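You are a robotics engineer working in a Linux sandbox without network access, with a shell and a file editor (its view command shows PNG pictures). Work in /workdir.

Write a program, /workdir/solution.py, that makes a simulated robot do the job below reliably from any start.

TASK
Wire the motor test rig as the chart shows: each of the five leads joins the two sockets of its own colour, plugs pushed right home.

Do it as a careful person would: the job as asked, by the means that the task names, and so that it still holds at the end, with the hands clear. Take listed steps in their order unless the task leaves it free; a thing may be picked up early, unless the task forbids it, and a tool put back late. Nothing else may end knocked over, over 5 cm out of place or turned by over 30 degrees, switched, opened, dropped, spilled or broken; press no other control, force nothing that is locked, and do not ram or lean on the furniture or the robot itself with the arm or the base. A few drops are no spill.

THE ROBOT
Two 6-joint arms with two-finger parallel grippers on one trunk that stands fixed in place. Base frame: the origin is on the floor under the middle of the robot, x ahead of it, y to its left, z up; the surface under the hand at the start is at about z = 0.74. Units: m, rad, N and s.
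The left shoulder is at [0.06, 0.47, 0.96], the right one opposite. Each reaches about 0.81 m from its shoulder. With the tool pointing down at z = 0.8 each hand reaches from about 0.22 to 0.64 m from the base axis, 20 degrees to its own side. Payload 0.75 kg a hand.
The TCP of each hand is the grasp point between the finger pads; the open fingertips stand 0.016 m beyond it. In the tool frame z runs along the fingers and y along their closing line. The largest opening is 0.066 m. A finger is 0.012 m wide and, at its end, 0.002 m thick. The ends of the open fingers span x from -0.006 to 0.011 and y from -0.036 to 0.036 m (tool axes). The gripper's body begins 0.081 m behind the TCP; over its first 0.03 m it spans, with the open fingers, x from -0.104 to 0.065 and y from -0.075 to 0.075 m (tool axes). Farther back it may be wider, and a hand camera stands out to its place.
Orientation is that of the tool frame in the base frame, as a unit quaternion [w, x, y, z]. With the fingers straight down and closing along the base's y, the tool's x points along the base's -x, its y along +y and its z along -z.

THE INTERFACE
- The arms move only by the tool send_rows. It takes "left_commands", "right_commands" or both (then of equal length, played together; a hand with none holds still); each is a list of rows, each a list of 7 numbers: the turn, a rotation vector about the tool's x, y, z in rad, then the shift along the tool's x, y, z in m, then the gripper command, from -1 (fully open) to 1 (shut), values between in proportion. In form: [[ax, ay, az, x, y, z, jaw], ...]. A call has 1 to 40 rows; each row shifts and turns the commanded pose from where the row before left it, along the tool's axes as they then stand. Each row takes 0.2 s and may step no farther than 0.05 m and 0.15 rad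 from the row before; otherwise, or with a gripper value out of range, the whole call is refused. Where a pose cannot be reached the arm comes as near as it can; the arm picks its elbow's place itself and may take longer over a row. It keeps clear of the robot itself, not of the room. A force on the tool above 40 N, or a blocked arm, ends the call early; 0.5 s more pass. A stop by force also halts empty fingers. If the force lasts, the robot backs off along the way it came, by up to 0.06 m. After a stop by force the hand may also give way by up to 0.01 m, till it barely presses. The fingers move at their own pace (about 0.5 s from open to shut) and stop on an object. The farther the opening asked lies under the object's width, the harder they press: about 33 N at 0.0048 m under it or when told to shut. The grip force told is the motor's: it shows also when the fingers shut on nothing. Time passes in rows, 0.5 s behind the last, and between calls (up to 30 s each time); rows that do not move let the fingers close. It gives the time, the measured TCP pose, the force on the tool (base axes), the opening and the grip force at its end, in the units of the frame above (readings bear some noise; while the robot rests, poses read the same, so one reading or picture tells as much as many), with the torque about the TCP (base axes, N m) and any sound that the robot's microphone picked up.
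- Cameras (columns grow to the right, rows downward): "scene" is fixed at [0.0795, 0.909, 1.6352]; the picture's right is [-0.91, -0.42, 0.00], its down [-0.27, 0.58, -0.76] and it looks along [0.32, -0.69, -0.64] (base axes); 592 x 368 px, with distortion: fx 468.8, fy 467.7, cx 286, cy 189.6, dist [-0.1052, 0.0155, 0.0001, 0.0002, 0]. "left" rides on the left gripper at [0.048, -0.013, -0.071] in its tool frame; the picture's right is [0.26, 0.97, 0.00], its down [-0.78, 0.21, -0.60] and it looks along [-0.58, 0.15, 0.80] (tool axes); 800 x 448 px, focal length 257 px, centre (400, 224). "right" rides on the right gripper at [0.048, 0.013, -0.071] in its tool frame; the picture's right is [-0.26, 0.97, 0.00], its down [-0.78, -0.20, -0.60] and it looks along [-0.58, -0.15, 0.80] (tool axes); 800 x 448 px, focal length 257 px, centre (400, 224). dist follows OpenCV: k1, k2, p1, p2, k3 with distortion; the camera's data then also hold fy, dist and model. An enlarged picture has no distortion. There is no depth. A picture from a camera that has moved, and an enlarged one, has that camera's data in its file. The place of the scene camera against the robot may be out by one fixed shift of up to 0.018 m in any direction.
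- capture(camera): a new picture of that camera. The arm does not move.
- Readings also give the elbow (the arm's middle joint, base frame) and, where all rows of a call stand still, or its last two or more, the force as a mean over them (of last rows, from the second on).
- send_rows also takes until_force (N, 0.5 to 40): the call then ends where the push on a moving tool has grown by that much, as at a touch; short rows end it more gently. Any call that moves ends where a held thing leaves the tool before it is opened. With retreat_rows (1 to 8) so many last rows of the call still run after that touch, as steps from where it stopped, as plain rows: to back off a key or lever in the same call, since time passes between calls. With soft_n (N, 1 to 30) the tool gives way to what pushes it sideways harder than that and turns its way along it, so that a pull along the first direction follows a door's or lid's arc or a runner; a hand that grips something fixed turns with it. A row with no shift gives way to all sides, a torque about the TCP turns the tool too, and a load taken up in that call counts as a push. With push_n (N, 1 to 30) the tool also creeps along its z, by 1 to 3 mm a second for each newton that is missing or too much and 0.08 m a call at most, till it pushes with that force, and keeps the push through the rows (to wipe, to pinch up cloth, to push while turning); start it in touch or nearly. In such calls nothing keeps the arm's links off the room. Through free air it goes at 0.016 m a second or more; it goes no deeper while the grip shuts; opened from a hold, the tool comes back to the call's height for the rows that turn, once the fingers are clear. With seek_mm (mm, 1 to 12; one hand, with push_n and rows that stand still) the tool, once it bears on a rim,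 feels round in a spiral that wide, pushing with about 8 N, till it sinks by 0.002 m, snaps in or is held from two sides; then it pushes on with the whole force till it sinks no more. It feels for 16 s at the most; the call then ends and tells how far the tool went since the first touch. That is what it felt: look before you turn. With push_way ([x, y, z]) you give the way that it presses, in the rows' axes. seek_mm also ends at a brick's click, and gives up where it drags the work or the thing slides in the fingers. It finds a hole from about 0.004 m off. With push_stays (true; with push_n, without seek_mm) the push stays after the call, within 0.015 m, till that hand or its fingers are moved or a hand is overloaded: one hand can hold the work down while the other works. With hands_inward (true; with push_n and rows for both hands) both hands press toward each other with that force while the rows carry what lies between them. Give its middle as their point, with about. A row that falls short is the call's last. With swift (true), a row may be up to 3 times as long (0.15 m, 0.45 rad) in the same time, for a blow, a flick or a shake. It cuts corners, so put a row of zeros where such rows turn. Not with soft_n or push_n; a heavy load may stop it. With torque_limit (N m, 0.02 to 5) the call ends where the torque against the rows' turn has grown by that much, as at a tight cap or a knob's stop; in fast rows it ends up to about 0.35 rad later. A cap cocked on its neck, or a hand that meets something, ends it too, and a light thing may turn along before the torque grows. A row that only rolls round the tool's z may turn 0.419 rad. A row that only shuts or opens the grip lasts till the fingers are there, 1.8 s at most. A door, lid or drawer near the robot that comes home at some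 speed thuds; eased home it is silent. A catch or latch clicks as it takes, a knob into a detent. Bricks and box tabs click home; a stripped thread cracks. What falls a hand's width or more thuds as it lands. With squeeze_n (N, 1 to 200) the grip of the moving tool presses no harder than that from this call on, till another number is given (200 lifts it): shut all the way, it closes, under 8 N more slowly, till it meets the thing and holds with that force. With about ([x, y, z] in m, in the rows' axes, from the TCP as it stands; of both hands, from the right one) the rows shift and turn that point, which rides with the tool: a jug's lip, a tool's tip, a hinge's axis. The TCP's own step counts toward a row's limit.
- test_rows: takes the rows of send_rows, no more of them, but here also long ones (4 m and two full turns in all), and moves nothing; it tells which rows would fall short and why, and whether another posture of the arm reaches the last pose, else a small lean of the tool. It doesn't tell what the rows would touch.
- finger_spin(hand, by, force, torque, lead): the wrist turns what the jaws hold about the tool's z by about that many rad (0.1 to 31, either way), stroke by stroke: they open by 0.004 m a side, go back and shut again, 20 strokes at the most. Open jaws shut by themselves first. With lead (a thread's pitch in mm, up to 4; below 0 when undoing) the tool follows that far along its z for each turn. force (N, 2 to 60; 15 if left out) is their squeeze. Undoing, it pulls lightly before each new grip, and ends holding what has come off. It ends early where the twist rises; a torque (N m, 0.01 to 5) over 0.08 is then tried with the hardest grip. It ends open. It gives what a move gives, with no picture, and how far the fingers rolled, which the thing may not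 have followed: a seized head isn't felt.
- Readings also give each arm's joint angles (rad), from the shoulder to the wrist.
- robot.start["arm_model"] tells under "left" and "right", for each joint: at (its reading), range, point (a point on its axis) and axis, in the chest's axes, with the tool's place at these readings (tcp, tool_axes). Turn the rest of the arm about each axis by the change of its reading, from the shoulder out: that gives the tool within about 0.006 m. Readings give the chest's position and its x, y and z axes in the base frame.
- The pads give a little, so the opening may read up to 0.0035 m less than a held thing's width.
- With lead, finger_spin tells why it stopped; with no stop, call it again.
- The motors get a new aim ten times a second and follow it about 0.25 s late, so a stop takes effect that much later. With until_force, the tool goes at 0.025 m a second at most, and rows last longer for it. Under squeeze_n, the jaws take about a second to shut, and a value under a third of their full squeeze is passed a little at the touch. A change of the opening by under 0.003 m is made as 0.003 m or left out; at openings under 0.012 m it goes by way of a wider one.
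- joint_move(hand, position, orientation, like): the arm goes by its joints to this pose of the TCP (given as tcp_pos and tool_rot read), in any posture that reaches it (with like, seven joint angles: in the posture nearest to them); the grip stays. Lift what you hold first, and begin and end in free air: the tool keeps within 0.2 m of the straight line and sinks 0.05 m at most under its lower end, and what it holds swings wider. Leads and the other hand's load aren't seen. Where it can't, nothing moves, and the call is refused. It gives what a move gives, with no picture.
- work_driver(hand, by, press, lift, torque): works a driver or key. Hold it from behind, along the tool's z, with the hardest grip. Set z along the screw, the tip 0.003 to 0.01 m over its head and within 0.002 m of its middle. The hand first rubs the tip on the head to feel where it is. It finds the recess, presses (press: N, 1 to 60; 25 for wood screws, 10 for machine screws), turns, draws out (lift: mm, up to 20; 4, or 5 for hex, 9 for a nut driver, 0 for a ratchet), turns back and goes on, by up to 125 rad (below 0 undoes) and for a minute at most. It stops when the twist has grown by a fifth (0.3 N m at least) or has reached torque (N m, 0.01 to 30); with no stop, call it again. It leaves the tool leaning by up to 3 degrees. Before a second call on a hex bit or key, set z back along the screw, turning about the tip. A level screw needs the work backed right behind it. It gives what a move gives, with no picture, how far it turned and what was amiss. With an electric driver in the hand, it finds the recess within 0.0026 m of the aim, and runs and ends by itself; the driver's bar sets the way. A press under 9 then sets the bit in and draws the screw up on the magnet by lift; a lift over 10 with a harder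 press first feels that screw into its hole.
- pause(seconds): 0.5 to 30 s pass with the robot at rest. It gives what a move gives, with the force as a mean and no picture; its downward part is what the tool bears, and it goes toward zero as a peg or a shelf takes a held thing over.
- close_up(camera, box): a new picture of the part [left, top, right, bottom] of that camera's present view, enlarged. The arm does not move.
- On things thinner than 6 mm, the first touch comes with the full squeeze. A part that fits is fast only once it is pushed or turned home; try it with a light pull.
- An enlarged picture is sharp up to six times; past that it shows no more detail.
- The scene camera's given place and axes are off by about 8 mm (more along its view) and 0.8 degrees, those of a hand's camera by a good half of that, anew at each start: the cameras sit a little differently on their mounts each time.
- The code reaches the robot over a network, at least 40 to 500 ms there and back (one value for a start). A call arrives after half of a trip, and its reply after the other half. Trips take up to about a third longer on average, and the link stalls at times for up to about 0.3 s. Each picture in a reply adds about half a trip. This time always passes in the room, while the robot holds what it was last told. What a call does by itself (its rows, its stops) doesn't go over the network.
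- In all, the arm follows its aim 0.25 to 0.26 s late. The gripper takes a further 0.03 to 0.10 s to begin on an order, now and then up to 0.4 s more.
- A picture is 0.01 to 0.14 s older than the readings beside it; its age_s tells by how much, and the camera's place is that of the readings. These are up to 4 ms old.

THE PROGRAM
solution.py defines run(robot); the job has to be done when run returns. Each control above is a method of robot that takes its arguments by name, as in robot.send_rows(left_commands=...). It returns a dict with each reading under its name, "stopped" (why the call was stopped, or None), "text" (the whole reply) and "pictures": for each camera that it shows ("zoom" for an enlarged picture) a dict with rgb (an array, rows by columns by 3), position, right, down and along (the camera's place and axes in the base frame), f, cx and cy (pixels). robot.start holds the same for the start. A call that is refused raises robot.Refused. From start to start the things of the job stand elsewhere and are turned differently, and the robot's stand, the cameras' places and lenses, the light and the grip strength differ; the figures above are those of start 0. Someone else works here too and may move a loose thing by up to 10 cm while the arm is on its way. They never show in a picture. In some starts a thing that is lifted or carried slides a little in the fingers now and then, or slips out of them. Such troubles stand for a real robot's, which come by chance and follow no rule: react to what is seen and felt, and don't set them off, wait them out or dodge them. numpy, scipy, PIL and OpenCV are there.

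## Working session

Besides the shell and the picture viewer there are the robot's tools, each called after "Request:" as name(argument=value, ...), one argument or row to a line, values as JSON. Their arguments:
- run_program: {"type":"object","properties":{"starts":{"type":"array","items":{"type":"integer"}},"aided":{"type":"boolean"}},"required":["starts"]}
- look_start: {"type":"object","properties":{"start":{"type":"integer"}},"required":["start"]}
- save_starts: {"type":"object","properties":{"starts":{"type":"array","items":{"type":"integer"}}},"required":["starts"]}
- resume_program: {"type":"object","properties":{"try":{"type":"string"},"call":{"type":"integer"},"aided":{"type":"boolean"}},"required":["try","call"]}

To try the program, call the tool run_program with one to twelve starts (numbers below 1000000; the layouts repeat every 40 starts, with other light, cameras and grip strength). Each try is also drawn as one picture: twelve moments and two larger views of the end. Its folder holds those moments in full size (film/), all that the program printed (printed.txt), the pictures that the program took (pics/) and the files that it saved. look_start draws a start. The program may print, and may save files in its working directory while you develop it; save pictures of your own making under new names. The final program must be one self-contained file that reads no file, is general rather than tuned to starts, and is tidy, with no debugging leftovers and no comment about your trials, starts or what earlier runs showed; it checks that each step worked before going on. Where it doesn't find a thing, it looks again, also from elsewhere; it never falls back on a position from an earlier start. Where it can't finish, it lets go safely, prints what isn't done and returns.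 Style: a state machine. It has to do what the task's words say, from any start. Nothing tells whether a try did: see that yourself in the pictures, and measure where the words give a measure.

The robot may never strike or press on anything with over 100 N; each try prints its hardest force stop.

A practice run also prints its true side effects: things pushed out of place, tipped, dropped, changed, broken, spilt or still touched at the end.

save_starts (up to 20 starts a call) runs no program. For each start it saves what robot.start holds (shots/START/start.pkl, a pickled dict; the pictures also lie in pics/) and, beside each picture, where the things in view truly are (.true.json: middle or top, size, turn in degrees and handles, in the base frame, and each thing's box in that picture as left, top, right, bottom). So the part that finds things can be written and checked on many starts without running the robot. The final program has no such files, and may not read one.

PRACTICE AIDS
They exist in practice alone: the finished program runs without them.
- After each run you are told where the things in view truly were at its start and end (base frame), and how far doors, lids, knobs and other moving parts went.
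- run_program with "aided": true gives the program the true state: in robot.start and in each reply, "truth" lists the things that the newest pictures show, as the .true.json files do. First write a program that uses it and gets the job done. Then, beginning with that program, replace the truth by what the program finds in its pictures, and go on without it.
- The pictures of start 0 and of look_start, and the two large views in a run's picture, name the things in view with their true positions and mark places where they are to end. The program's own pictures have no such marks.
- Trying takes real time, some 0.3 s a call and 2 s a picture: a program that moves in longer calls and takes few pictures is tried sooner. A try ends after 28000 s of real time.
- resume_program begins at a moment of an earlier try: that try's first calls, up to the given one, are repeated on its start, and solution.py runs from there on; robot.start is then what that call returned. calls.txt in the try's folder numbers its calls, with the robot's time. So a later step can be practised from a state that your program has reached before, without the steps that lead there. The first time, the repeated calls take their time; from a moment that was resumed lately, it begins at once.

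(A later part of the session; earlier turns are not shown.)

```bash
cd /workdir && cat src/80_job.py
```

```text
# ---------------------------------------------------------------- the job

CARRY_HEIGHT = SOCKET_HEIGHT + 0.048
HOME = 0.003
SIGHT_BIAS = np.array([0.001, 0, -0.0005])
MISS_OFFSETS = np.array([[0, 0, 0], [0, 0, 0], [0, 0, 2], [0, 0, -2], [0, 2, 0], [0, -2, 0]]) / 1000
SPANS = {"blue": ("yellow", "green"), "red": ("black",)}
MOST_PICKS, MOST_TROUBLES = 60, 25
SIDES = np.array([0, 60, -60]) * DEG


# A way to go on with a plug. It is `cramped` if the hand has hardly room or reach for it, `tangled` if other
# leads would catch on it. With `relay` it is laid down on the way.
Option = collections.namedtuple("Option", "cost cramped tangled plug k arm tilt relay")


class Job:
    """The state machine. Each state does one step, checks it, and gives the next state."""

    def __init__(self, robot):
        self.robot, self.station = robot, Station(robot)
        self.bench, self.planner = Bench(self.station), Planner(self.station)
        self.colour = self.arm = self.plug = self.tilt = self.relay = self.k = None
        self.held = self.roll = self.socket = self.bias = None
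        self.picks = self.troubles = self.misses = self.pushes = self.checks = 0
        self.failures = {colour: np.zeros((len(HANDS), len(TILTS))) for colour in COLOURS}
        self.efforts, self.looks = collections.Counter(), collections.Counter()
        self.last_seen, self.unsure, self.pinched = {}, set(), []

    def run(self):
        state = self.survey
        while state:
            try:
                trace(state.__name__.upper(), level=1)
                state = state()
            except (Trouble, self.robot.Refused) as trouble:
                print(f"{state.__name__}: {trouble}")
                self.troubles += 1
                state = self.recover if state != self.finish else None

    # ---- finding things

    def survey(self):
        for arm in self.station.arms.values():
            self.arm = arm
            if not self.station.survey(arm):
                raise Trouble("the rig isn't seen well")
        return self.scan

    def scan(self):
        for spot in self.bench.spots():
            if any(map(self.bench.missing, COLOURS)):
                self.bench.look_at(spot)
        trace("scan", [(p.colour, mm(p.middle[:2]), round(p.merit, 2), p.crowding.min().round(2)) for p in self.bench.plugs])
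        return self.choose

    def search(self):
        """Look for a plug, first where one was last seen, and each time from another side."""
        trace("search", self.colour)
        near = self.last_seen.get(self.colour, self.station.rig[:3, 3])
        for spot in sorted(self.bench.spots(), key=lambda spot: np.linalg.norm(spot - near)):
            self.bench.look_at(spot, SIDES[self.efforts[self.colour] // 2 % len(SIDES)])
            if not self.bench.missing(self.colour):
                return self.choose
        self.efforts[self.colour] += 1
        self.plug = None
        return self.fetch

    # ---- choosing

    def choose(self):
        if self.picks > MOST_PICKS or self.troubles > MOST_TROUBLES:
            return self.finish
        if self.unsure:
            return self.check
        options = sorted(map(self.option, self.bench.plugs), key=lambda option: option.cost)
        best = options[0] if options and options[0].cost < NEVER / 2 else None
        hopeful = [colour for colour in COLOURS if self.efforts[colour] < (3 if best else 8)]
        for self.colour in filter(self.bench.missing, hopeful):
            return self.search
        for option in options:
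            hindrance = option.tangled if option is best else best and blocks(best.k, self.on_rig(option.plug))
            if option.plug.colour in hopeful and (option.cramped or hindrance):
                return self.adopt(option, self.fetch)
        if best:
            return self.adopt(best, self.take)
        self.checks += 1
        self.unsure = set(self.station.seated)
        return self.check if self.checks == 1 and self.unsure else self.finish

    def adopt(self, option, state):
        """Go on with an option, unless its plug has to be looked at again first."""
        *_, self.plug, self.k, self.arm, self.tilt, self.relay = option
        self.colour = self.plug.colour
        self.last_seen[self.colour] = self.plug.middle
        if self.plug.fresh:
            return state
        self.bench.look_at(self.plug.middle)
        self.bench.forget(self.plug)
        return self.choose

    def on_rig(self, plug):
        return apply(inverse(self.station.rig), plug.middle)

    def target(self, plug):
        """The socket for a plug: of a lead's two, the left one goes to the left."""
        mates = [other.middle[1] for other in self.bench.loose(plug.colour) if other is not plug]
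        leftmost = plug.middle[1] > mates[0] if mates else plug.frame[1, 0] > 0
        return self.station.open_sockets(plug.colour)[0 if leftmost else -1]

    def option(self, plug):
        """The best way to go on with a plug."""
        planner, k, failures = self.planner, self.target(plug), self.failures[plug.colour]
        picks, seats = planner.pick_costs(plug.frame), planner.seat_costs(k)
        relay = (picks + failures).min() + seats.min() + 5 < (picks + failures + seats).min()
        cost, arm, tilt = planner.hold(picks + failures + (seats.min() + 5 if relay else seats))
        tangled = planner.trapped(plug.middle, k) or plug.buried or failures.min() > 2
        cost += 5 * tangled + 10 * plug.crowding.min() + self.turn_cost(plug, k)
        return Option(cost, picks.min() > 7, tangled, plug, k, arm, tilt, relay)

    def turn_cost(self, plug, k):
        """What it costs to seat this plug before the others. Those near the rig go first, a lead that is begun
        is finished, inner leads go before outer ones, and no other plug should get shut in."""
        last, depth = len(self.station.open_sockets(plug.colour)) == 1, -self.on_rig(plug)[0]
        cost = 4 * depth - 70 * max(0, 0.09 - depth) - 4 * last
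        cost += (3 + 4 * last) * any(map(self.station.open_sockets, SPANS.get(plug.colour, ())))
        cost -= 2 * any(traps(colour, self.on_rig(plug), k) for colour in COLOURS)
        others = [other for other in self.bench.plugs if other is not plug]
        cost += 5 * any(blocks(k, self.on_rig(other)) for other in others)
        return cost + 14 * last * any(traps(plug.colour, self.on_rig(other), self.target(other)) for other in others)

    def fail(self):
        """Make the hold that has just failed, and the like of it, dearer for this lead."""
        costs = self.failures[self.colour]
        costs += 0.7
        costs[HANDS.index(self.arm.hand)] += 0.5 + 1.5 * (TILTS == self.tilt)

    # ---- drawing a plug out by its cord

    def plan_fetch(self):
        """Follow the cord from the chosen plug or, if that isn't found, from its mate: (arm, pinch, goal) or None."""
        station, bench, colour = self.station, self.bench, self.colour
        views = [bench.look_at(self.plug.middle)] if self.plug else []
        self.plug = self.plug and bench.near(self.plug, 0.025)
        mates = [(plug.frame, self.target(plug)) for plug in bench.loose(colour) if plug is not self.plug]
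        mates += [(station.socket(k), k) for k in station.seated if SOCKETS[k][0] == colour]
        if not self.plug and (not mates or not bench.missing(colour)):
            return None
        cord, seen, views = bench.cord(colour, self.plug.frame if self.plug else mates[0][0], views)
        if not self.plug:
            cord, seen = cord[::-1], seen[::-1]
            self.k = next(k for k in station.open_sockets(colour) if k != mates[0][1])
        lengths = CORD_STEP * np.arange(len(cord)) + 0.02
        ends = [(self.plug.middle if self.plug else cord[0], lengths, self.k)]
        ends += [(middle_of(mate), lengths[::-1], k) for mate, k in mates[:1]]
        usable = (ndimage.minimum_filter1d(seen, 3, mode="constant") > 0.5) & (cord[:, 2] < station.table + 0.012)
        usable &= (np.arange(len(cord)) % 2 == self.efforts[colour] % 2) & (np.minimum(lengths, lengths[::-1]) > 0.035)
        costs = np.where(usable, 8 * lengths + 25 * clutter(views, colour, cord, 0.016), NEVER)
        costs += sum(3 * (np.linalg.norm(cord - point, axis=1) < 0.025) for point in self.pinched)
        return self.planner.fetch(cord, costs, ends, views)

    def fetch(self):
        """Pinch the cord of a plug that can't be taken where it lies, and draw it into the open."""
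        station, above = self.station, self.planner.above
        self.efforts[self.colour] += 1
        self.failures[self.colour] *= 0.4
        trace("fetch", self.colour, self.plug and mm(self.plug.middle[:2]))
        plan = self.plan_fetch()
        if plan is None:
            return self.choose
        arm, pinch, goal = plan
        self.arm, arm.opening = arm, NARROW
        self.picks += 1
        self.pinched.append(apply(pinch, HEEL))
        station.travel(arm, above(pinch, HOVER))
        for height in (0.035, 0.022, 0.013, 0.006, 0.001, -0.002):
            station.track(arm, above(pinch, height))
        station.grip(arm, 0)
        trace("  pinch", arm.hand, mm(pinch[:2, 3]), "heading", round(heading_of(pinch @ frame(rot(Y * np.pi))) / DEG), "tilt",
              round(np.arccos(-pinch[2, 2]) / DEG), "off", mm((arm.pose - pinch)[:3, 3]), "w", arm.width, "to", mm(goal[:2, 3]))
        if arm.width < 0.0115:
            corner = shifted(pinch, (goal - pinch)[0, 3] * X)
            station.move(arm, above(pinch, 0.035), shifted(corner, 0.045 * Z), shifted(goal, 0.045 * Z), step=0.015)
            station.move(arm, shifted(goal, 0.012 * Z), step=0.015)
            trace("  drawn w", arm.width)
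            self.bench.plugs = [plug for plug in self.bench.plugs if plug.colour != self.colour]
            self.last_seen[self.colour] = (pinch[:3, 3] + goal[:3, 3]) / 2
        return self.let_go

    # ---- taking a plug

    def holding(self):
        return self.arm.opening == 0 and self.arm.width > 0.006

    def find_again(self):
        """Look closely at the chosen plug. False if it no longer lies there."""
        old = self.plug
        self.bench.disturb()
        self.bench.read(self.station.look(self.arm, old.middle, 0.04), old.middle, 0.05)
        self.bench.forget(old)
        self.plug = self.bench.near(old, 0.012)
        return self.plug and gap(self.plug.frame, old.frame)[1] < 0.25

    def take(self):
        station, arm = self.station, self.arm
        self.picks += 1
        roll = self.planner.pick(arm, self.plug.frame, self.tilt)[1]
        trace("take", self.colour, mm(self.plug.middle[:2]), round(heading_of(self.plug.frame) / DEG), "->", self.k,
              arm.hand, round(self.tilt / DEG), round(roll / DEG), "relay" * int(self.relay), self.plug.crowding.round(2))

        def over(height, back=BACKS[0]):
            return self.planner.above(self.bench.flat(self.plug.frame) @ grip_on(self.tilt, roll, back), height)

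        arm.opening = NARROW
        station.travel(arm, over(HOVER))
        station.track(arm, over(0.035), rest=2)
        if not self.find_again():
            trace("gone")
            self.fail()
            return self.choose
        if self.plug.buried and self.efforts[self.colour] < 3:
            trace("buried")
            return self.choose
        order = np.roll(np.arange(len(BACKS)), int(self.failures[self.colour].min() / 0.69))
        back = BACKS[np.argmin(self.plug.crowding + 0.02 * order)]
        for height in (0.022, 0.013, 0.006):
            station.track(arm, over(height, back))
        station.track(arm, over(-0.001, back), learn=0)
        down = (arm.pose - over(0, back))[:3, 3]
        station.grip(arm, 0)
        self.held = inverse(grip_on(self.tilt, 0, back))
        off = (inverse(arm.pose @ self.held) @ self.bench.flat(self.plug.frame))[:3, 3]
        self.held = self.held @ frame(p=np.clip(off * [1, 0, 1], -0.004, 0.004))
        trace("  grip", round(back * 1000), self.plug.crowding.round(2), "off", mm(down), "w", arm.width)
        if not 0.008 < arm.width < 0.0115:
            self.fail()
            return self.let_go
        self.bench.forget(self.plug)
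        self.misses, self.pushes, self.bias = 0, 0, SIGHT_BIAS
        return self.lift

    def tell_held(self, nominal):
        D = inverse(nominal) @ self.held
        return "held %s pitch %.0f" % (mm(D[:3, 3]), np.arcsin(D[2, 0]) / DEG)

    def let_go(self):
        """Open the fingers a little and draw the hand up."""
        self.station.grip(self.arm, NARROW + 0.003)
        self.station.move(self.arm, shifted(self.arm.pose, 0.012 * Z), self.planner.above(self.arm.pose, 0.07))
        self.bench.disturb()
        return self.choose

    def lift(self):
        station, arm = self.station, self.arm
        self.bench.disturb()
        above = raised(arm.pose, station.table + CARRY_HEIGHT)
        away = min(0, station.rig[0, 3] - 0.085 - above[0, 3])
        toward = np.clip(station.socket(self.k)[1, 3] - above[1, 3], away, -away)
        station.move(arm, self.planner.above(arm.pose, 0.055), shifted(above, [away, toward, 0]), step=0.02)
        if not self.holding():
            raise Trouble("the plug slipped out")
        return self.lay_down if self.relay else self.carry

    def lowered(self, pose):
        """This pose, so low that the fingers or the held plug nearly touch the bench."""
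        points = np.vstack([apply(self.held, np.vstack(PARTS))] + finger_solids(NARROW))
        return shifted(pose, (self.station.table + 0.003 - apply(pose, points)[:, 2].min()) * Z)

    def lower(self):
        goal = self.lowered(self.arm.pose)
        self.station.move(self.arm, shifted(goal, 0.025 * Z), step=0.02)
        for height in (0.012, 0.004, 0):
            self.station.track(self.arm, shifted(goal, height * Z))

    def lay_down(self):
        """Put the plug where it can be taken well, by this hand or the other."""
        station, arm = self.station, self.arm
        place = self.planner.resting_place(arm, self.k, [plug.frame for plug in self.bench.plugs])
        if place is not None:
            trace("lay", mm(middle_of(place)[:2]), round(heading_of(place) / DEG))
            height = station.table + CARRY_HEIGHT
            station.move(arm, raised(arm.pose, height), raised(place @ grip_on(TILTS[0], 0), height), step=0.02)
        self.lower()
        self.bench.note(Lying(self.colour, arm.pose @ self.held))
        return self.let_go

    # ---- plugging it in

    def aim(self, depth, aside=0 * X, turn=0 * X):
        """The tool's pose with the pin's tip so deep in the socket."""
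        plug = frame(rot(X * self.roll), (depth - PIN_LENGTH) * X + aside - self.bias)
        return self.socket @ frame(rot(turn)) @ plug @ inverse(self.held)

    def tip(self):
        return apply(inverse(self.socket) @ self.arm.pose @ self.held, PIN_LENGTH * X) + self.bias

    def bear(self, depth, aside, force, sways=np.zeros((1, 6))):
        """Push along the socket. Each of the `sways` turns the plug about the mouth and adds a force."""
        R, mouth = self.socket[:3, :3], self.socket[:3, 3]
        self.station.steer(self.arm, [self.arm.leading(self.aim(depth, aside, sway[:3]), R @ (force * X + sway[3:]), mouth)
                                      for sway in sways], 1)

    def carry(self):
        station, arm = self.station, self.arm
        cost, self.roll = self.planner.seat(arm, self.k, self.held)
        if cost > 15 or self.misses >= len(MISS_OFFSETS):
            self.fail()
            return self.lay_down
        self.socket = station.socket(self.k)
        start = self.aim(-0.05)
        if gap(arm.pose, start)[0] > 0.035:
            height = station.table + CARRY_HEIGHT
            station.move(arm, raised(arm.pose, height), raised(start, height), step=0.02)
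        station.move(arm, start, self.aim(-0.033), step=0.015)
        return self.line_up

    def line_up(self):
        """Short of the socket, see where it is and how the plug sits in the fingers."""
        station, arm, before = self.station, self.arm, self.held
        station.track(arm, self.aim(-0.025))
        station.track(arm, self.aim(-0.019), rest=3)
        if not self.holding():
            raise Trouble("the plug slipped out")
        self.socket = station.sight_socket(arm, self.k)
        view = station.look(arm, apply(arm.pose @ before, -0.01 * X), 0.032)
        held, share = held_plug(view, self.colour, arm.pose, before)
        if share > 0.45:
            self.held = held
        trace("  line", self.tell_held(before), round(share, 2), "roll", round(self.roll / DEG), "tip", mm(self.tip()))
        if share <= 0.45 and self.efforts[self.colour] < 3:
            self.misses += 2
            return self.back_off
        if np.linalg.norm(self.tip() + 0.019 * X) > 0.008 or gap(before, self.held)[1] > 0.12:
            return self.back_off
        return self.enter

    def back_off(self):
        self.misses += 1
        self.station.move(self.arm, self.arm.pose @ frame(p=-0.03 * self.held[:3, 0]), step=0.01)
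        return self.carry

    def enter(self):
        """Lead the pin into the hole with a light push."""
        station, arm, aside = self.station, self.arm, MISS_OFFSETS[self.misses]
        for depth in (-0.012, -0.007, -0.004, -0.003, -0.0025):
            station.track(arm, self.aim(depth, aside))
            if depth > -0.005 and np.linalg.norm((self.tip() - aside)[1:]) < 0.001:
                break
        tips = [self.tip()]
        for depth, force in ((0, 0), (0.002, 1), (0.003, 4), (0.004, 7), (0.004, 9)):
            self.bear(depth, aside, force)
            tips.append(self.tip())
            if self.tip()[0] > 0.003:
                trace("  in", " |".join(map(mm, tips)))
                return self.push
        trace("  MISS", " |".join(map(mm, tips)))
        ray = unit(self.tip() - apply(inverse(self.socket), (arm.pose @ arm.camera)[:3, 3]))
        self.bias = self.bias - np.clip(self.tip()[0], -0.003, 0.003) * ray / max(ray[0], 0.5)
        self.bear(0, aside, 0)
        return self.back_off

    def push(self):
        """Push straight on, harder and harder, till the plug snaps home; where it binds, rock it."""
        station, arm = self.station, self.arm
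        aside, station.heard, steps = self.tip() * [0, 1, 1], "", []
        self.pushes += 1
        wave = np.array([0.6, 1, 1, 0, -1, -1, -1, 0, 0.5, 0])[:, None]
        rocks = [(20, wave * way, n) for n, way in zip("pyYZ", np.diag([0, 0.05, 0.05, 0, 6, 6])[[1, 2, 4, 5]])]
        rocks = rocks[self.k % 4:] + rocks[:self.k % 4]
        try:
            for force, sways, name in [(force, np.zeros((1, 6)), "") for force in (7, 11, 14, 17, 20)] + rocks:
                if name and name == rocks[0][2]:
                    peek(station, arm)
                most = min(force, most + (32 - np.linalg.norm(arm.force)) / 2) if force > 11 else force
                self.bear(self.tip()[0] + 0.001, aside, most, sways)
                steps.append("%s%.1f/%.0f" % (name, self.tip()[0] * 1000, np.linalg.norm(arm.force)))
                if "snap" in station.heard or self.tip()[0] > PIN_LENGTH + 0.006:
                    break
            self.bear(self.tip()[0], aside, 0)
        except Trouble as trouble:
            print(f"push: {trouble}")
        trace("  push", *steps, station.heard or "NO SNAP", mm(self.tip()))
        if "snap" in station.heard or not self.holding() or self.tip()[0] > 0.014:
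            return self.release
        if self.tip()[0] < 0.007:
            return self.back_off
        return self.regrip if self.pushes < 3 else self.release

    def regrip(self):
        """Let a half-way plug straighten itself in its socket, and take it again."""
        self.station.grip(self.arm, NARROW)
        self.station.track(self.arm, self.aim(self.tip()[0] - 0.001), learn=0)
        self.station.grip(self.arm, 0)
        return self.push if self.holding() else self.release

    def release(self):
        station, arm = self.station, self.arm
        station.seated.add(self.k)
        self.unsure, self.checks = self.unsure | {self.k}, 0
        station.grip(arm, NARROW + 0.003)
        station.move(arm, arm.pose @ frame(p=-0.06 * Z), step=0.015, rest=3)
        return self.judge(arm, self.k)

    def judge(self, arm, k):
        """See whether a socket has its plug right home, and give the state that follows from it."""
        station, colour = self.station, SOCKETS[k][0]
        socket = station.sight_socket(arm, k)
        out = plug_in_socket(station.look(arm, apply(socket, -0.02 * X), 0.035), colour, socket)
        self.looks[k] += 1
        if out is None and self.looks[k] < len(SIDES):
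            return self.check
        self.unsure.discard(k)
        self.colour, self.looks[k] = colour, 0
        if out is None:
            station.seated.discard(k)
            self.failures[colour] += 0.7
            self.last_seen[colour] = socket[:3, 3]
        elif out > HOME:
            self.k, self.plug = k, Lying(colour, station.socket(k) @ frame(p=-out * X))
            return self.take_in_socket
        else:
            self.failures[colour] *= 0
            self.efforts[colour] = 0
        return self.choose

    def take_in_socket(self):
        """Grip a plug that sticks in its socket short of home."""
        station = self.station
        self.picks, self.pushes = self.picks + 1, 0
        _, arm, self.tilt = self.planner.hold(self.planner.seat_costs(self.k) + self.failures[self.colour])
        self.arm, self.held = arm, inverse(grip_on(self.tilt, 0, BACKS[1]))
        self.fail()
        self.roll, self.socket, self.bias = self.planner.seat(arm, self.k, self.held)[1], station.socket(self.k), 0 * X
        depth = apply(inverse(self.socket) @ self.plug.frame, PIN_LENGTH * X)[0]
        arm.opening = NARROW + 0.003
        station.travel(arm, self.aim(depth - 0.025, 0.04 * Z))
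        for step in (0.6, 0.35, 0.15, 0):
            station.track(arm, self.aim(depth - 0.025 * step, 0.04 * step * Z))
        station.grip(arm, 0)
        station.seated.discard(self.k)
        return self.push if self.holding() else self.release

    def check(self):
        """Look at the sockets that aren't known to be right."""
        k = max(sorted(self.unsure), key=self.looks.__getitem__)
        self.arm = self.station.view_from_above(apply(self.station.socket(k), -0.02 * X), 0.16, SIDES[self.looks[k]])
        return self.judge(self.arm, k)

    # ---- when things go wrong, and the end

    def recover(self):
        """Let go of the plug where it does no harm, and bring the arms back to their parking places."""
        station, arm = self.station, self.arm
        if self.troubles > MOST_TROUBLES + 3:
            return self.finish
        self.bench.disturb()
        if self.colour:
            self.fail()
        if arm.opening == 0:
            self.last_seen[self.colour] = arm.pose[:3, 3]
            try:
                if self.holding() and arm.pose[0, 3] < station.rig[0, 3] - 0.04:
                    self.lower()
            finally:
                station.grip(arm, NARROW + 0.003)
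        for arm in station.arms.values():
            if gap(arm.pose, park_pose(arm))[0] > 0.05:
                station.move(arm, raised(arm.pose, TRAVEL_HEIGHT), step=0.02)
                station.reset(arm)
        return self.choose if self.picks else self.survey

    def finish(self):
        for k, (colour, label, _) in enumerate(SOCKETS):
            if k not in self.station.seated:
                print(f"not done: socket {k + 1} from the left ({colour}, {label}) has no plug")
        for arm in self.station.arms.values():
            arm.opening = max(arm.opening, NARROW)
            self.station.park(arm)
        trace("END", sorted(self.station.seated), "picks", self.picks, "troubles", self.troubles)
```

```bash
cd /workdir && cat src/00_head.py src/10_view.py src/15_fingers.py src/20_rig.py
```

```text
"""Wire the motor test rig: put both plugs of each lead into the sockets of its colour."""
import collections
import copy
import itertools

import cv2
import numpy as np
from scipy import ndimage
from scipy.optimize import least_squares
from scipy.spatial.transform import Rotation

HANDS = ("left", "right")
OTHER = {"left": "right", "right": "left"}
X, Y, Z = np.eye(3)
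DEG = np.pi / 180
TABLE = 0.74


class Trouble(Exception):
    """A step didn't go as planned."""


# ---------------------------------------------------------------- geometry

def unit(v):
    v = np.asarray(v, float)
    return v / np.linalg.norm(v, axis=-1, keepdims=True)


def rot(vector):
    return cv2.Rodrigues(np.asarray(vector, float))[0]


def turn_of(R):
    return Rotation.from_matrix(R).as_rotvec()


def frame(R=np.eye(3), p=(0, 0, 0)):
    T = np.eye(4)
    T[:3, :3], T[:3, 3] = R, p
    return T


def inverse(T):
    return frame(T[:3, :3].T, -T[:3, :3].T @ T[:3, 3])


def apply(T, points):
    return np.asarray(points, float) @ T[:3, :3].T + T[:3, 3]


def nudge(x):
    """The frame with rotation vector x[:3] and shift x[3:6]."""
    return frame(rot(x[:3]), x[3:6])


def shifted(T, shift):
    return frame(T[:3, :3], T[:3, 3] + shift)


def raised(T, height):
    return shifted(T, max(0.0, height - T[2, 3]) * Z)


def gap(A, B):
    """Distance and angle between two frames."""
    return np.linalg.norm(A[:3, 3] - B[:3, 3]), np.linalg.norm(turn_of(A[:3, :3].T @ B[:3, :3]))


def difference(A, B):
    """The turn and the shift from one frame to another, in the first one's axes."""
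    D = inverse(A) @ B
    return np.r_[turn_of(D[:3, :3]), D[:3, 3]]


def blend(A, B, s):
    R = A[:3, :3] @ rot(s * turn_of(A[:3, :3].T @ B[:3, :3]))
    return frame(R, (1 - s) * A[:3, 3] + s * B[:3, 3])


def tool_axes(heading, tilt, roll=0.0):
    """Tool axes for a level plug that points along `heading`: the fingers lean forward
    by `tilt` and the hand is rolled about the plug by `roll`."""
    return rot(Z * heading) @ rot(X * roll) @ rot(-Y * tilt) @ np.diag([-1.0, 1.0, -1.0])


class Kinematics:
    """Six joints with a spherical wrist, taken from the robot's own arm model."""

    def __init__(self, model, chest):
        real = [0, 1, 3, 4, 5, 6]
        points = np.array(model["point"])[real]
        axes = np.array(model["axis"])[real]
        tcp = np.array(model["tcp"])
        for j, angle in enumerate(np.array(model["at"])[real]):
            R = rot(-angle * unit(axes[j]))
            points[j + 1:] = (points[j + 1:] - points[j]) @ R.T + points[j]
            axes[j + 1:] = axes[j + 1:] @ R.T
            tcp = R @ (tcp - points[j]) + points[j]
        self.limits = np.array(model["range"])[real]
        self.signs = np.sign(axes.sum(axis=1))
        self.shoulder = points[1] + chest
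        self.upper = (points[2] - points[1]) * [1, 0, 1]
        self.fore = points[4, 2] - points[2, 2]
        self.hand = tcp[2] - points[4, 2]

    def chain(self, q):
        """The frames after each joint, and the tool's."""
        a = np.asarray(q) * self.signs
        links = [(self.shoulder, Z), (0 * Z, Y), (self.upper, Y), (0 * Z, Z), (self.fore * Z, Y), (0 * Z, Z)]
        T, frames = np.eye(4), []
        for (shift, axis), angle in zip(links, a):
            T = T @ frame(rot(axis * angle), shift)
            frames.append(T)
        return frames + [T @ frame(p=self.hand * Z)]

    def forward(self, q):
        return self.chain(q)[-1]

    def solve(self, T, nearest=False):
        """Joint angles with the elbow up and the wrist bent downward; out of reach None, or the nearest."""
        w = T[:3, 3] - self.hand * T[:3, 2] - self.shoulder
        upper, reach = np.linalg.norm(self.upper), np.linalg.norm(w)
        bend = (reach ** 2 - upper ** 2 - self.fore ** 2) / (2 * upper * self.fore)
        if abs(bend) >= 0.98 and not nearest:
            return None
        bend, offset = np.arccos(np.clip(bend, -1, 0.98)), np.arctan2(self.upper[0], self.upper[2])
        waist = np.arctan2(w[1], w[0])
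        lift = (np.arctan2(np.hypot(w[0], w[1]), w[2]) - offset
                - np.arctan2(self.fore * np.sin(bend), upper + self.fore * np.cos(bend)))
        M = (rot(Z * waist) @ rot(Y * (lift + bend + offset))).T @ T[:3, :3]
        wrist = [np.arctan2(M[1, 2], M[0, 2]), np.arccos(np.clip(M[2, 2], -1, 1)), np.arctan2(M[2, 1], -M[2, 0])]
        return np.array([waist, lift, bend + offset] + wrist) * self.signs

    def axes(self, frames):
        return np.array([F[:3, k] * sign for F, k, sign in zip(frames, (2, 1, 1, 2, 1, 2), self.signs)])

    def levers(self, q, point):
        """How a point on the hand moves with each joint."""
        frames = self.chain(q)
        return np.cross(self.axes(frames), [point - F[:3, 3] for F in frames[:6]])

    def way(self, start, end, step):
        """Poses from one to another, without the first: the TCP goes straight while the wrist turns evenly."""
        a, b = self.solve(start, True), self.solve(end, True)
        n = int(np.ceil(max(gap(start, end)[0] / step, np.linalg.norm(b - a) / 0.14, 1)))
        poses = []
        for s in np.arange(1, n) / n:
            q, point = a + s * (b - a), start[:3, 3] + s * (end[:3, 3] - start[:3, 3])
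            for _ in range(4):
                tcp = self.forward(q)[:3, 3]
                J = self.levers(q, tcp)[:3]
                q[:3] += np.linalg.solve(J @ J.T + 4e-4 * np.eye(3), J @ (point - tcp))
            poses.append(self.forward(q))
        return poses + [end]


# ---------------------------------------------------------------- pictures

class View:
    """One picture and its camera. `T` is the camera's frame (right, down, along)."""

    def __init__(self, picture):
        self.rgb = np.asarray(picture["rgb"], np.float32) / 255
        self.height, self.width = self.rgb.shape[:2]
        axes = np.array([picture["right"], picture["down"], picture["along"]], float).T
        self.read = frame(Rotation.from_matrix(axes).as_matrix(), picture["position"])
        self.T = self.read
        self.f = np.array([picture["f"], picture.get("fy", picture["f"])], float)
        self.centre = np.array([picture["cx"], picture["cy"]], float) - 0.5
        self.dist = picture.get("dist")
        self.free = np.ones((self.height, self.width), np.float32)
        self.channels, self.likenesses = {}, {}

    def pixels(self, local):
        """Pixels of points given in the camera's frame."""
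        xy = local[..., :2] / np.maximum(local[..., 2:], 1e-3)
        if self.dist is not None:
            r2 = np.minimum((xy ** 2).sum(-1, keepdims=True), 2.0)
            xy = xy * (1 + self.dist[0] * r2 + self.dist[1] * r2 ** 2)
        return xy * self.f + self.centre

    def project(self, points, T=None):
        return self.pixels(apply(inverse(self.T if T is None else T), points))

    def rays(self, uv):
        seen = (np.asarray(uv, float) - self.centre) / self.f
        xy = seen
        for _ in range(8 if self.dist is not None else 0):
            r2 = (xy ** 2).sum(-1, keepdims=True)
            xy = seen / (1 + self.dist[0] * r2 + self.dist[1] * r2 ** 2)
        return np.concatenate([xy, np.ones_like(xy[..., :1])], -1) @ self.T[:3, :3].T

    def cast(self, uv, height):
        d = self.rays(uv)
        return self.T[:3, 3] + d * (height - self.T[2, 3]) / d[..., 2:]

    def scale(self, point):
        """Pixels per metre at a point."""
        return self.f[0] / max(apply(inverse(self.T), point)[2], 1e-3)

    def without(self, solids, margin):
        """This picture with what lies behind these convex solids, widened by `margin` metres, as not seen."""
        view = copy.copy(self)
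        view.free = self.free.copy()
        for solid in solids:
            local = apply(inverse(self.T), solid)
            ahead, behind = local[local[:, 2] > 0.004], local[local[:, 2] <= 0.004]
            if not len(ahead):
                continue
            cuts = [a + (b - a) * (a[2] - 0.004) / (a[2] - b[2]) for a in ahead for b in behind]
            wide = (np.vstack([ahead] + cuts)[:, None] + margin * np.array([X, -X, Y, -Y])).reshape(-1, 3)
            hull = cv2.convexHull(np.clip(self.pixels(wide), -2e4, 2e4).round().astype(np.int32))
            cv2.fillConvexPoly(view.free, hull, 0.0)
        return view

    def shows(self, points):
        return (sample(self.free, self.project(points)) > 0.5) & (apply(inverse(self.T), points)[:, 2] > 0.02)

    def channel(self, name):
        if name not in self.channels:
            self.channels[name] = cv2.GaussianBlur(colour_channel(self.rgb, name), (0, 0), 0.7)
        return self.channels[name]

    def likeness(self, colour):
        """1 where the picture has a lead's colour, -1 where it hasn't, near 0 where something hides it."""
        if not self.likenesses:
            seen = self.rgb[::4, ::4][self.free[::4, ::4] > 0] if self.free[::4, ::4].any() else self.rgb[0]
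            white = np.median(seen[seen.min(1) >= np.percentile(seen.min(1), 70)], axis=0)
            r, g, b = cv2.split(cv2.GaussianBlur(self.rgb, (0, 0), 0.6) / np.maximum(white, 0.05))
            top = np.maximum(np.maximum(r, g), b) + 0.1
            levels = {"red": (r - np.maximum(g, b)) / top / 0.24, "green": (g - np.maximum(r, b)) / top / 0.15,
                      "blue": (b - np.maximum(r, g)) / top / 0.2, "yellow": (np.minimum(r, g) - b) / top / 0.28}
            levels["black"] = np.minimum((1 - top) / 0.45, 2.2 - np.max(list(levels.values()), axis=0))
            levels["gold"] = levels["yellow"] * 2.5
            likenesses = {name: np.clip(2.5 * (level - 1), -1, 1) for name, level in levels.items()}
            leads = np.max([likenesses[name] for name in COLOURS], axis=0)
            covered = cv2.dilate((leads > 0).astype(np.uint8), np.ones((3, 3))) > 0
            for name, likeness in likenesses.items():
                self.likenesses[name] = np.where(covered, np.maximum(likeness, -0.3), likeness)
        return self.likenesses[colour] * self.free


def colour_channel(rgb, name):
    """A picture that is bright where the named colour is."""
    r, g, b = np.moveaxis(rgb, -1, 0)
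    return np.ascontiguousarray({
        "white": lambda: np.minimum(np.minimum(r, g), b),
        "black": lambda: -np.maximum(np.maximum(r, g), b),
        "red": lambda: r - np.maximum(g, b),
        "green": lambda: g - (r + b) / 2,
        "blue": lambda: b - (r + g) / 2,
        "yellow": lambda: (r + g) / 2 - b,
    }[name]())


def sample(image, uv, outside=0.0):
    uv = np.asarray(uv, np.float32)
    flat = uv.reshape(-1, uv.shape[-2], 2) if uv.ndim > 2 else uv[None]
    out = cv2.remap(image, np.ascontiguousarray(flat), None, cv2.INTER_LINEAR,
                    borderMode=cv2.BORDER_CONSTANT, borderValue=[outside] * 4)
    return out.reshape(uv.shape[:-1] + image.shape[2:])


def find_edges(image, free, uv, normals, reach, least):
    """Look along each normal for the place where the picture falls most steeply.
    Gives the offsets, which of them were found, and which could be looked for at all."""
    reach = int(np.ceil(max(reach, 2)))
    steps = np.arange(-reach - 2, reach + 3, dtype=np.float32)
    path = uv[:, None] + normals[:, None] * steps[None, :, None]
    profile, usable = sample(image, path), sample(free, path) > 0.99
    fall = (profile[:, :-2] - profile[:, 2:]) * (usable[:, :-2] & usable[:, 2:])
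    peak = (fall[:, 1:-1] >= fall[:, :-2]) & (fall[:, 1:-1] > fall[:, 2:]) & usable[:, :-4] & usable[:, 4:]
    nearness = np.exp(-0.7 * (steps[2:-2] / reach) ** 2)
    merit = fall[:, 1:-1] * peak * nearness
    k, n = merit.argmax(1) + 1, np.arange(len(uv))
    a, b, c = fall[n, k - 1], fall[n, k], fall[n, k + 1]
    offsets = steps[k + 1] + np.clip(0.5 * (a - c) / np.minimum(a - 2 * b + c, -1e-6), -0.5, 0.5)
    visible = usable[:, reach:reach + 5].all(1)
    return offsets, visible & (merit.max(1) > 0) & (b > least), visible


def refine(residuals, x, spread, prior=None, rounds=4):
    """Robust Gauss-Newton. `residuals` are in units of their noise; the parameters are
    held to `prior` within `spread`. Gives the parameters and their covariance."""
    x, spread = np.array(x, float), np.asarray(spread, float)
    prior = np.zeros_like(x) if prior is None else prior
    for _ in range(rounds):
        r = residuals(x)
        J = np.stack([(residuals(x + 1e-5 * e) - r) / 1e-5 for e in np.eye(len(x))], 1)
        w = 1 / (1 + (r / 2) ** 2)
        H = J.T @ (J * w[:, None]) + np.diag(spread ** -2.0)
        x = x - np.linalg.solve(H, J.T @ (w * r) + (x - prior) / spread ** 2)
    return x, np.linalg.inv(H)


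def normals_of(uv, ahead):
    """Unit normals to the left of the way from `uv` to `ahead`."""
    d = ahead - uv
    return np.stack([d[:, 1], -d[:, 0]], 1) / np.maximum(np.linalg.norm(d, axis=1, keepdims=True), 1e-9)


# ---------------------------------------------------------------- the hand

# The finger on the tool's +y side, from its inner face, as two convex solids.
FINGER = [np.array([[0.009, 0, 0.015], [-0.001, 0, 0.015], [0.009, 0.002, 0.015], [-0.001, 0.002, 0.015],
                    [0.022, 0.027, -0.045], [0.022, 0.0075, -0.045],
                    [-0.029, 0.0076, -0.066], [-0.029, 0.027, -0.066]]),
          np.array([[x, y, z] for y in (0.0078, 0.027) for x, z in
                    ((0.022, -0.043), (0.029, -0.049), (0.031, -0.056), (0.022, -0.072), (-0.02, -0.072))])]
FINGER_EDGES = [((0.0148, 0.0135, -0.0128), (0.0092, 0.0023, 0.0142)),
                ((0.0083, -0.0002, 0.0147), (0.0001, -0.0002, 0.0147)),
                ((-0.001, -0.0001, 0.0138), (-0.0147, 0.0036, -0.0252))]
PAD = np.array([0.004, 0.0, 0.015])
WIDEST = 0.066


def box(x, y, z):
    return np.array(list(itertools.product(x, y, z)), float)


PALM = [box((-0.045, 0.065), (-0.075, 0.075), (-0.081, -0.135)), box((-0.104, -0.04), (-0.025, 0.025), (-0.081, -0.15)),
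        box((0.035, 0.068), (-0.028, 0.028), (-0.06, -0.09)), box((-0.04, 0.04), (-0.04, 0.04), (-0.135, -0.24))]


def finger_solids(width):
    return [(solid + Y * width / 2) * [1, side, 1] for solid in FINGER for side in (1, -1)]


def skeleton(solids, spacing):
    """Points along the edges and diagonals of some solids."""
    return np.vstack([np.linspace(a, b, int(np.linalg.norm(b - a) / spacing) + 2)
                      for solid in solids for a, b in itertools.combinations(solid, 2)])


def find_mount(view, mount, width):
    """Where the camera really sits on the hand, from the outline of the open fingers.
    Gives the camera's frame in the tool's, and the share of the outline that was found."""
    t = np.linspace(0, 1, 20)[:, None]
    points = np.vstack([np.add(a, np.subtract(b, a) * t) for a, b in FINGER_EDGES]) + Y * width / 2
    ways = np.repeat([1e-3 * np.subtract(b, a) for a, b in FINGER_EDGES], len(t), axis=0)
    mirror = np.array([1, -1, 1])
    points, ways = np.vstack([points, points * mirror]), np.vstack([ways, -ways * mirror])

    def outline(T):
        uv = view.project(points, T)
        return uv, -normals_of(uv, view.project(points + ways, T))

    light = cv2.GaussianBlur(np.minimum(view.rgb.max(2), 0.5), (0, 0), 1.5)
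    shifts = box(*[np.arange(-0.015, 0.0151, 0.001)] * 3)
    uv, normal = view.pixels(apply(inverse(mount), points[None, ::2] - shifts[:, None])), outline(mount)[1][::2]
    contrast = sample(light, uv + 3 * normal, 0.2) - sample(light, uv - 3 * normal, 0.2)
    x = np.r_[0, 0, 0, shifts[np.sqrt(np.clip(contrast, 0, 1)).mean(1).argmax()]]
    for reach in (5, 3, 2):
        uv, normal = outline(nudge(x) @ mount)
        offsets, found, _ = find_edges(view.channel("black"), view.free, uv, normal, reach, 0.04)
        target = uv + normal * offsets[:, None]
        x, _ = refine(lambda x: ((view.project(points, nudge(x) @ mount) - target) * normal).sum(1)[found] * 6 / reach,
                      x, [0.005] * 3 + [0.02] * 3)
    return nudge(x) @ mount, np.mean(found & (abs(offsets) < 0.7))


# ---------------------------------------------------------------- the rig

# The rig's frame has its origin in the middle socket, x into the panels, y to the left and z up.
SOCKETS = [("red", "+", 0.205), ("black", "-", 0.164), ("black", "-", 0.082), ("red", "+", 0.041),
           ("blue", "A", 0.0), ("yellow", "B", -0.041), ("green", "C", -0.082),
           ("yellow", "B", -0.169), ("green", "C", -0.210), ("blue", "A", -0.251)]
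COLOURS = ("black", "red", "yellow", "green", "blue")
SUPPLY = ("black", "red")
SOCKET_POINTS = np.array([[0, y, 0] for _, _, y in SOCKETS])
SOCKET_PITCH = 0.041
SOCKET_RADIUS = 0.0096
SOCKET_HEIGHT = 0.038
PANELS = [(0.1331, 0.2355), (-0.1114, 0.1114), (-0.2812, -0.1382)]
PANEL_TOP, PANEL_FOOT = 0.0283, -0.0275
RIG_SOLIDS = [box((-0.003, 0.10), (-0.305, 0.26), (-0.038, -0.027)), box((0, 0.095), (-0.283, 0.237), (-0.03, 0.03)),
              box((0.02, 0.075), (-0.06, 0.06), (0.03, 0.05)), box((0.02, 0.075), (-0.255, -0.175), (0.03, 0.07))]
# Outlines of the labels over the sockets, as (y, z) in mm.
LABELS = {
    "-": [(4.0, 23.7), (4.0, 20.5), (-3.4, 20.5), (-3.4, 23.7)],
    "+": [(1.2, 23.8), (1.2, 20.5), (4.4, 20.5), (4.4, 18.7), (1.2, 18.7), (1.2, 15.5), (-0.7, 15.5), (-0.7, 18.7),
          (-3.9, 18.7), (-3.9, 20.5), (-0.7, 20.5), (-0.7, 23.8)],
    "A": [(1.5, 23.6), (4.7, 14.5), (3.0, 14.5), (2.2, 16.8), (-1.4, 16.8), (-2.2, 14.5), (-4.0, 14.5), (-0.7, 23.6)],
    "B": [(4.1, 23.6), (4.1, 14.4), (-1.2, 14.4), (-3.1, 15.2), (-4.0, 16.9), (-3.4, 18.6), (-2.2, 19.3),
          (-3.4, 20.8), (-3.2, 22.5), (-1.0, 23.6)],
    "C": [(1.3, 23.8), (3.4, 22.6), (4.5, 20.1), (4.3, 17.0), (2.6, 14.9), (0.2, 14.2), (-2.4, 14.8), (-4.0, 16.8),
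          (-2.6, 17.4), (-1.2, 15.9), (1.3, 16.0), (2.6, 17.7), (2.6, 20.4), (1.2, 22.3), (-1.1, 22.3), (-2.6, 21.0),
          (-3.9, 21.4), (-3.0, 23.0), (-1.3, 23.7)],
}


def rig_edges():
    """Points on the printed edges and the borders of the panels, with normals from white to dark."""
    points, normals = [], []

    def line(a, b, step):
        a, b = np.r_[0, a], np.r_[0, b]
        n = max(1, round(np.linalg.norm(b - a) / step))
        points.extend(a + (b - a) * (k + 0.5) / n for k in range(n))
        normals.extend([np.cross(unit(b - a), X)] * n)

    for _, label, y in SOCKETS:
        for a in np.linspace(0, 2 * np.pi, 32, endpoint=False):
            outward = np.array([0, np.cos(a), np.sin(a)])
            points.append(Y * y + SOCKET_RADIUS * outward)
            normals.append(-outward)
        corners = np.array(LABELS[label]) / 1000 + (y, 0)
        for a, b in zip(corners, np.roll(corners, -1, axis=0)):
            line(a, b, 0.002)
    for right, left in PANELS:
        corners = np.array([(right, PANEL_FOOT), (left, PANEL_FOOT), (left, PANEL_TOP), (right, PANEL_TOP)])
        for a, b in zip(corners, np.roll(corners, -1, axis=0)):
            line(a, b, 0.004)
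    return np.array(points), np.array(normals)


RIG_POINTS, RIG_NORMALS = rig_edges()


def rig_outline(view, rig, T=None):
    uv = view.project(apply(rig, RIG_POINTS), T)
    normal = normals_of(uv, view.project(apply(rig, RIG_POINTS + 1e-4 * np.cross(X, RIG_NORMALS)), T))
    outward = view.project(apply(rig, RIG_POINTS + 1e-4 * RIG_NORMALS), T) - uv
    return uv, normal * np.sign((normal * outward).sum(1))[:, None]


def socket_spots(view):
    """Small round spots of the leads' colours: (colour, pixel)."""
    hue, saturation, value = cv2.split(cv2.cvtColor(cv2.GaussianBlur(view.rgb, (0, 0), 0.8), cv2.COLOR_RGB2HSV))
    spots = []
    for colour, middle, span in (("red", 0, 25), ("yellow", 55, 20), ("green", 135, 35), ("blue", 220, 25)):
        mask = (abs((hue - middle + 180) % 360 - 180) < span) & (saturation > 0.38) & (value > 0.15) & (view.free > 0)
        for contour in cv2.findContours(mask.astype(np.uint8), cv2.RETR_EXTERNAL, cv2.CHAIN_APPROX_NONE)[0]:
            if 10 <= len(contour) <= 250:
                middle_px, (short, long), _ = cv2.fitEllipse(contour)
                if short > 0.3 * long and abs(cv2.contourArea(contour) / (np.pi * short * long / 4) - 1) < 0.15:
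                    spots.append((colour, middle_px))
    return spots


def search_rig(view, height):
    """Find the row of sockets anywhere in a picture. Gives the rig's frame and the camera's, or None."""
    spots = socket_spots(view)
    if len(spots) < 5:
        return None
    pixels = np.array([uv for _, uv in spots])
    places = view.cast(pixels, height)
    alike = np.array([[colour == socket[0] for colour, _ in spots] for socket in SOCKETS])
    best = (4.5, None)

    def frames(x):
        return frame(rot(Z * x[8]), [x[6], x[7], height]), view.T @ nudge(x)

    def sockets(x):
        rig, T = frames(x)
        return view.project(apply(rig, SOCKET_POINTS), T)

    for (a, i), (b, j) in itertools.combinations(zip(*np.nonzero(alike)), 2):
        apart = (places[i] - places[j]) / max(SOCKET_POINTS[a, 1] - SOCKET_POINTS[b, 1], 1e-6)
        if not 2 <= b - a <= 5 or abs(apart[1] - 1) > 0.25 or abs(apart[0]) > 0.35:
            continue
        prior = np.r_[np.zeros(6), (places[i] - SOCKET_POINTS[a])[:2], 0]
        x, these, those = prior, [a, b], [i, j]
        for tolerance in (0.35, 0.2, 0.08):
            x, _ = refine(lambda x: (sockets(x)[these] - pixels[those]).ravel() / (6 * tolerance), x,
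                          [0.05] * 3 + [0.008] * 3 + [0.2, 0.2, 0.03], prior, rounds=3)
            uv = sockets(x)
            pitch = np.linalg.norm(np.gradient(uv, SOCKET_POINTS[:, 1], axis=0), axis=1) * SOCKET_PITCH
            miss = np.where(alike, np.linalg.norm(uv[:, None] - pixels, axis=2) / pitch[:, None], 9)
            these = np.nonzero(miss.min(1) < tolerance)[0]
            those = miss.argmin(1)[these]
            if len(these) < 3:
                break
        merit = len(these) - np.linalg.norm(x[:3]) * 5
        if len(these) >= 5 and merit > best[0]:
            best = (merit, frames(x))
    return best[1]


def slide_to_rig(view, rig, reach):
    """Turn the camera so that the rig's outline lies best on the picture, within `reach` metres."""
    white = view.channel("white")
    uv, _ = rig_outline(view, rig)
    seen = sample(view.free, uv) > 0.5
    if seen.sum() < 40:
        return
    middle = apply(rig, RIG_POINTS[seen].mean(0))
    scale = view.scale(middle)
    step = max(1.0, 0.0008 * scale)
    light = cv2.GaussianBlur(cv2.dilate(white, np.ones((2 * int(0.012 * scale) + 1,) * 2)), (0, 0), 0.004 * scale)
    image = cv2.GaussianBlur(white / (light + 0.05), (0, 0), step)
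    span = np.arange(-np.ceil(reach * scale / step), np.ceil(reach * scale / step) + 1) * step
    shifts = np.stack(np.meshgrid(span, span), -1).reshape(-1, 1, 2)
    axis, best = unit(middle - view.T[:3, 3]), (-np.inf, None)
    for roll in np.arange(-round(reach / 0.008), round(reach / 0.008) + 1) * 1.5 * DEG:
        T = frame(rot(axis * roll) @ view.T[:3, :3], view.T[:3, 3])
        uv, normal = (a[seen][::2] for a in rig_outline(view, rig, T))
        fall = sample(image, shifts + uv - 1.5 * step * normal, np.nan) - sample(image, shifts + uv + 1.5 * step * normal, np.nan)
        merit = np.nan_to_num(np.clip(fall, -0.3, 0.3)).mean(1)
        if merit.max() > best[0]:
            best = (merit.max(), T, shifts[merit.argmax(), 0])
    _, view.T, shift = best
    pixel = view.project(middle)
    turn = np.cross(unit(view.rays(pixel + shift)), unit(view.rays(pixel)))
    view.T = frame(rot(turn) @ view.T[:3, :3], view.T[:3, 3])


def fit_rig(view, rig, reach=0.008, spread=(0.03, 0.006)):
    """Correct a picture's camera by the rig in it. Gives the covariance of the camera's frame,
    or None, with the camera left as it was, where the rig isn't seen well."""
    guess, world = view.T, apply(rig, RIG_POINTS)
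    if apply(inverse(rig), guess[:3, 3])[0] > -0.02:
        return None
    if reach:
        slide_to_rig(view, rig, reach)
    start = inverse(guess) @ view.T
    x = np.r_[turn_of(start[:3, :3]), start[:3, 3]]
    depth = apply(inverse(guess), world)[:, 2]
    for near in (0.003, 0.002, 0.0012, 0.0007, 0.0005):
        uv, normal = rig_outline(view, rig)
        seen = (sample(view.free, uv) > 0.5) & (depth > 0.02)
        if seen.sum() < 40:
            break
        pixels = max(2.0, near * view.f[0] / np.median(depth[seen]))
        offsets, found, visible = find_edges(view.channel("white"), view.free, uv, normal, pixels, 0.035)
        found &= seen
        target, noise = (uv + normal * offsets[:, None])[found], max(0.4, pixels / 5)
        if found.sum() < 30:
            break
        x, covariance = refine(
            lambda x: ((view.project(world[found], guess @ nudge(x)) - target) * normal[found]).sum(1) / noise,
            x, np.repeat(spread, 3), rounds=3)
        view.T = guess @ nudge(x)
    else:
        good = (found & (abs(offsets) < 0.35 * pixels)).sum()
        if good >= max(60, 0.65 * (visible & seen).sum()):
            return 4 * covariance
    view.T = guess
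    return None
```

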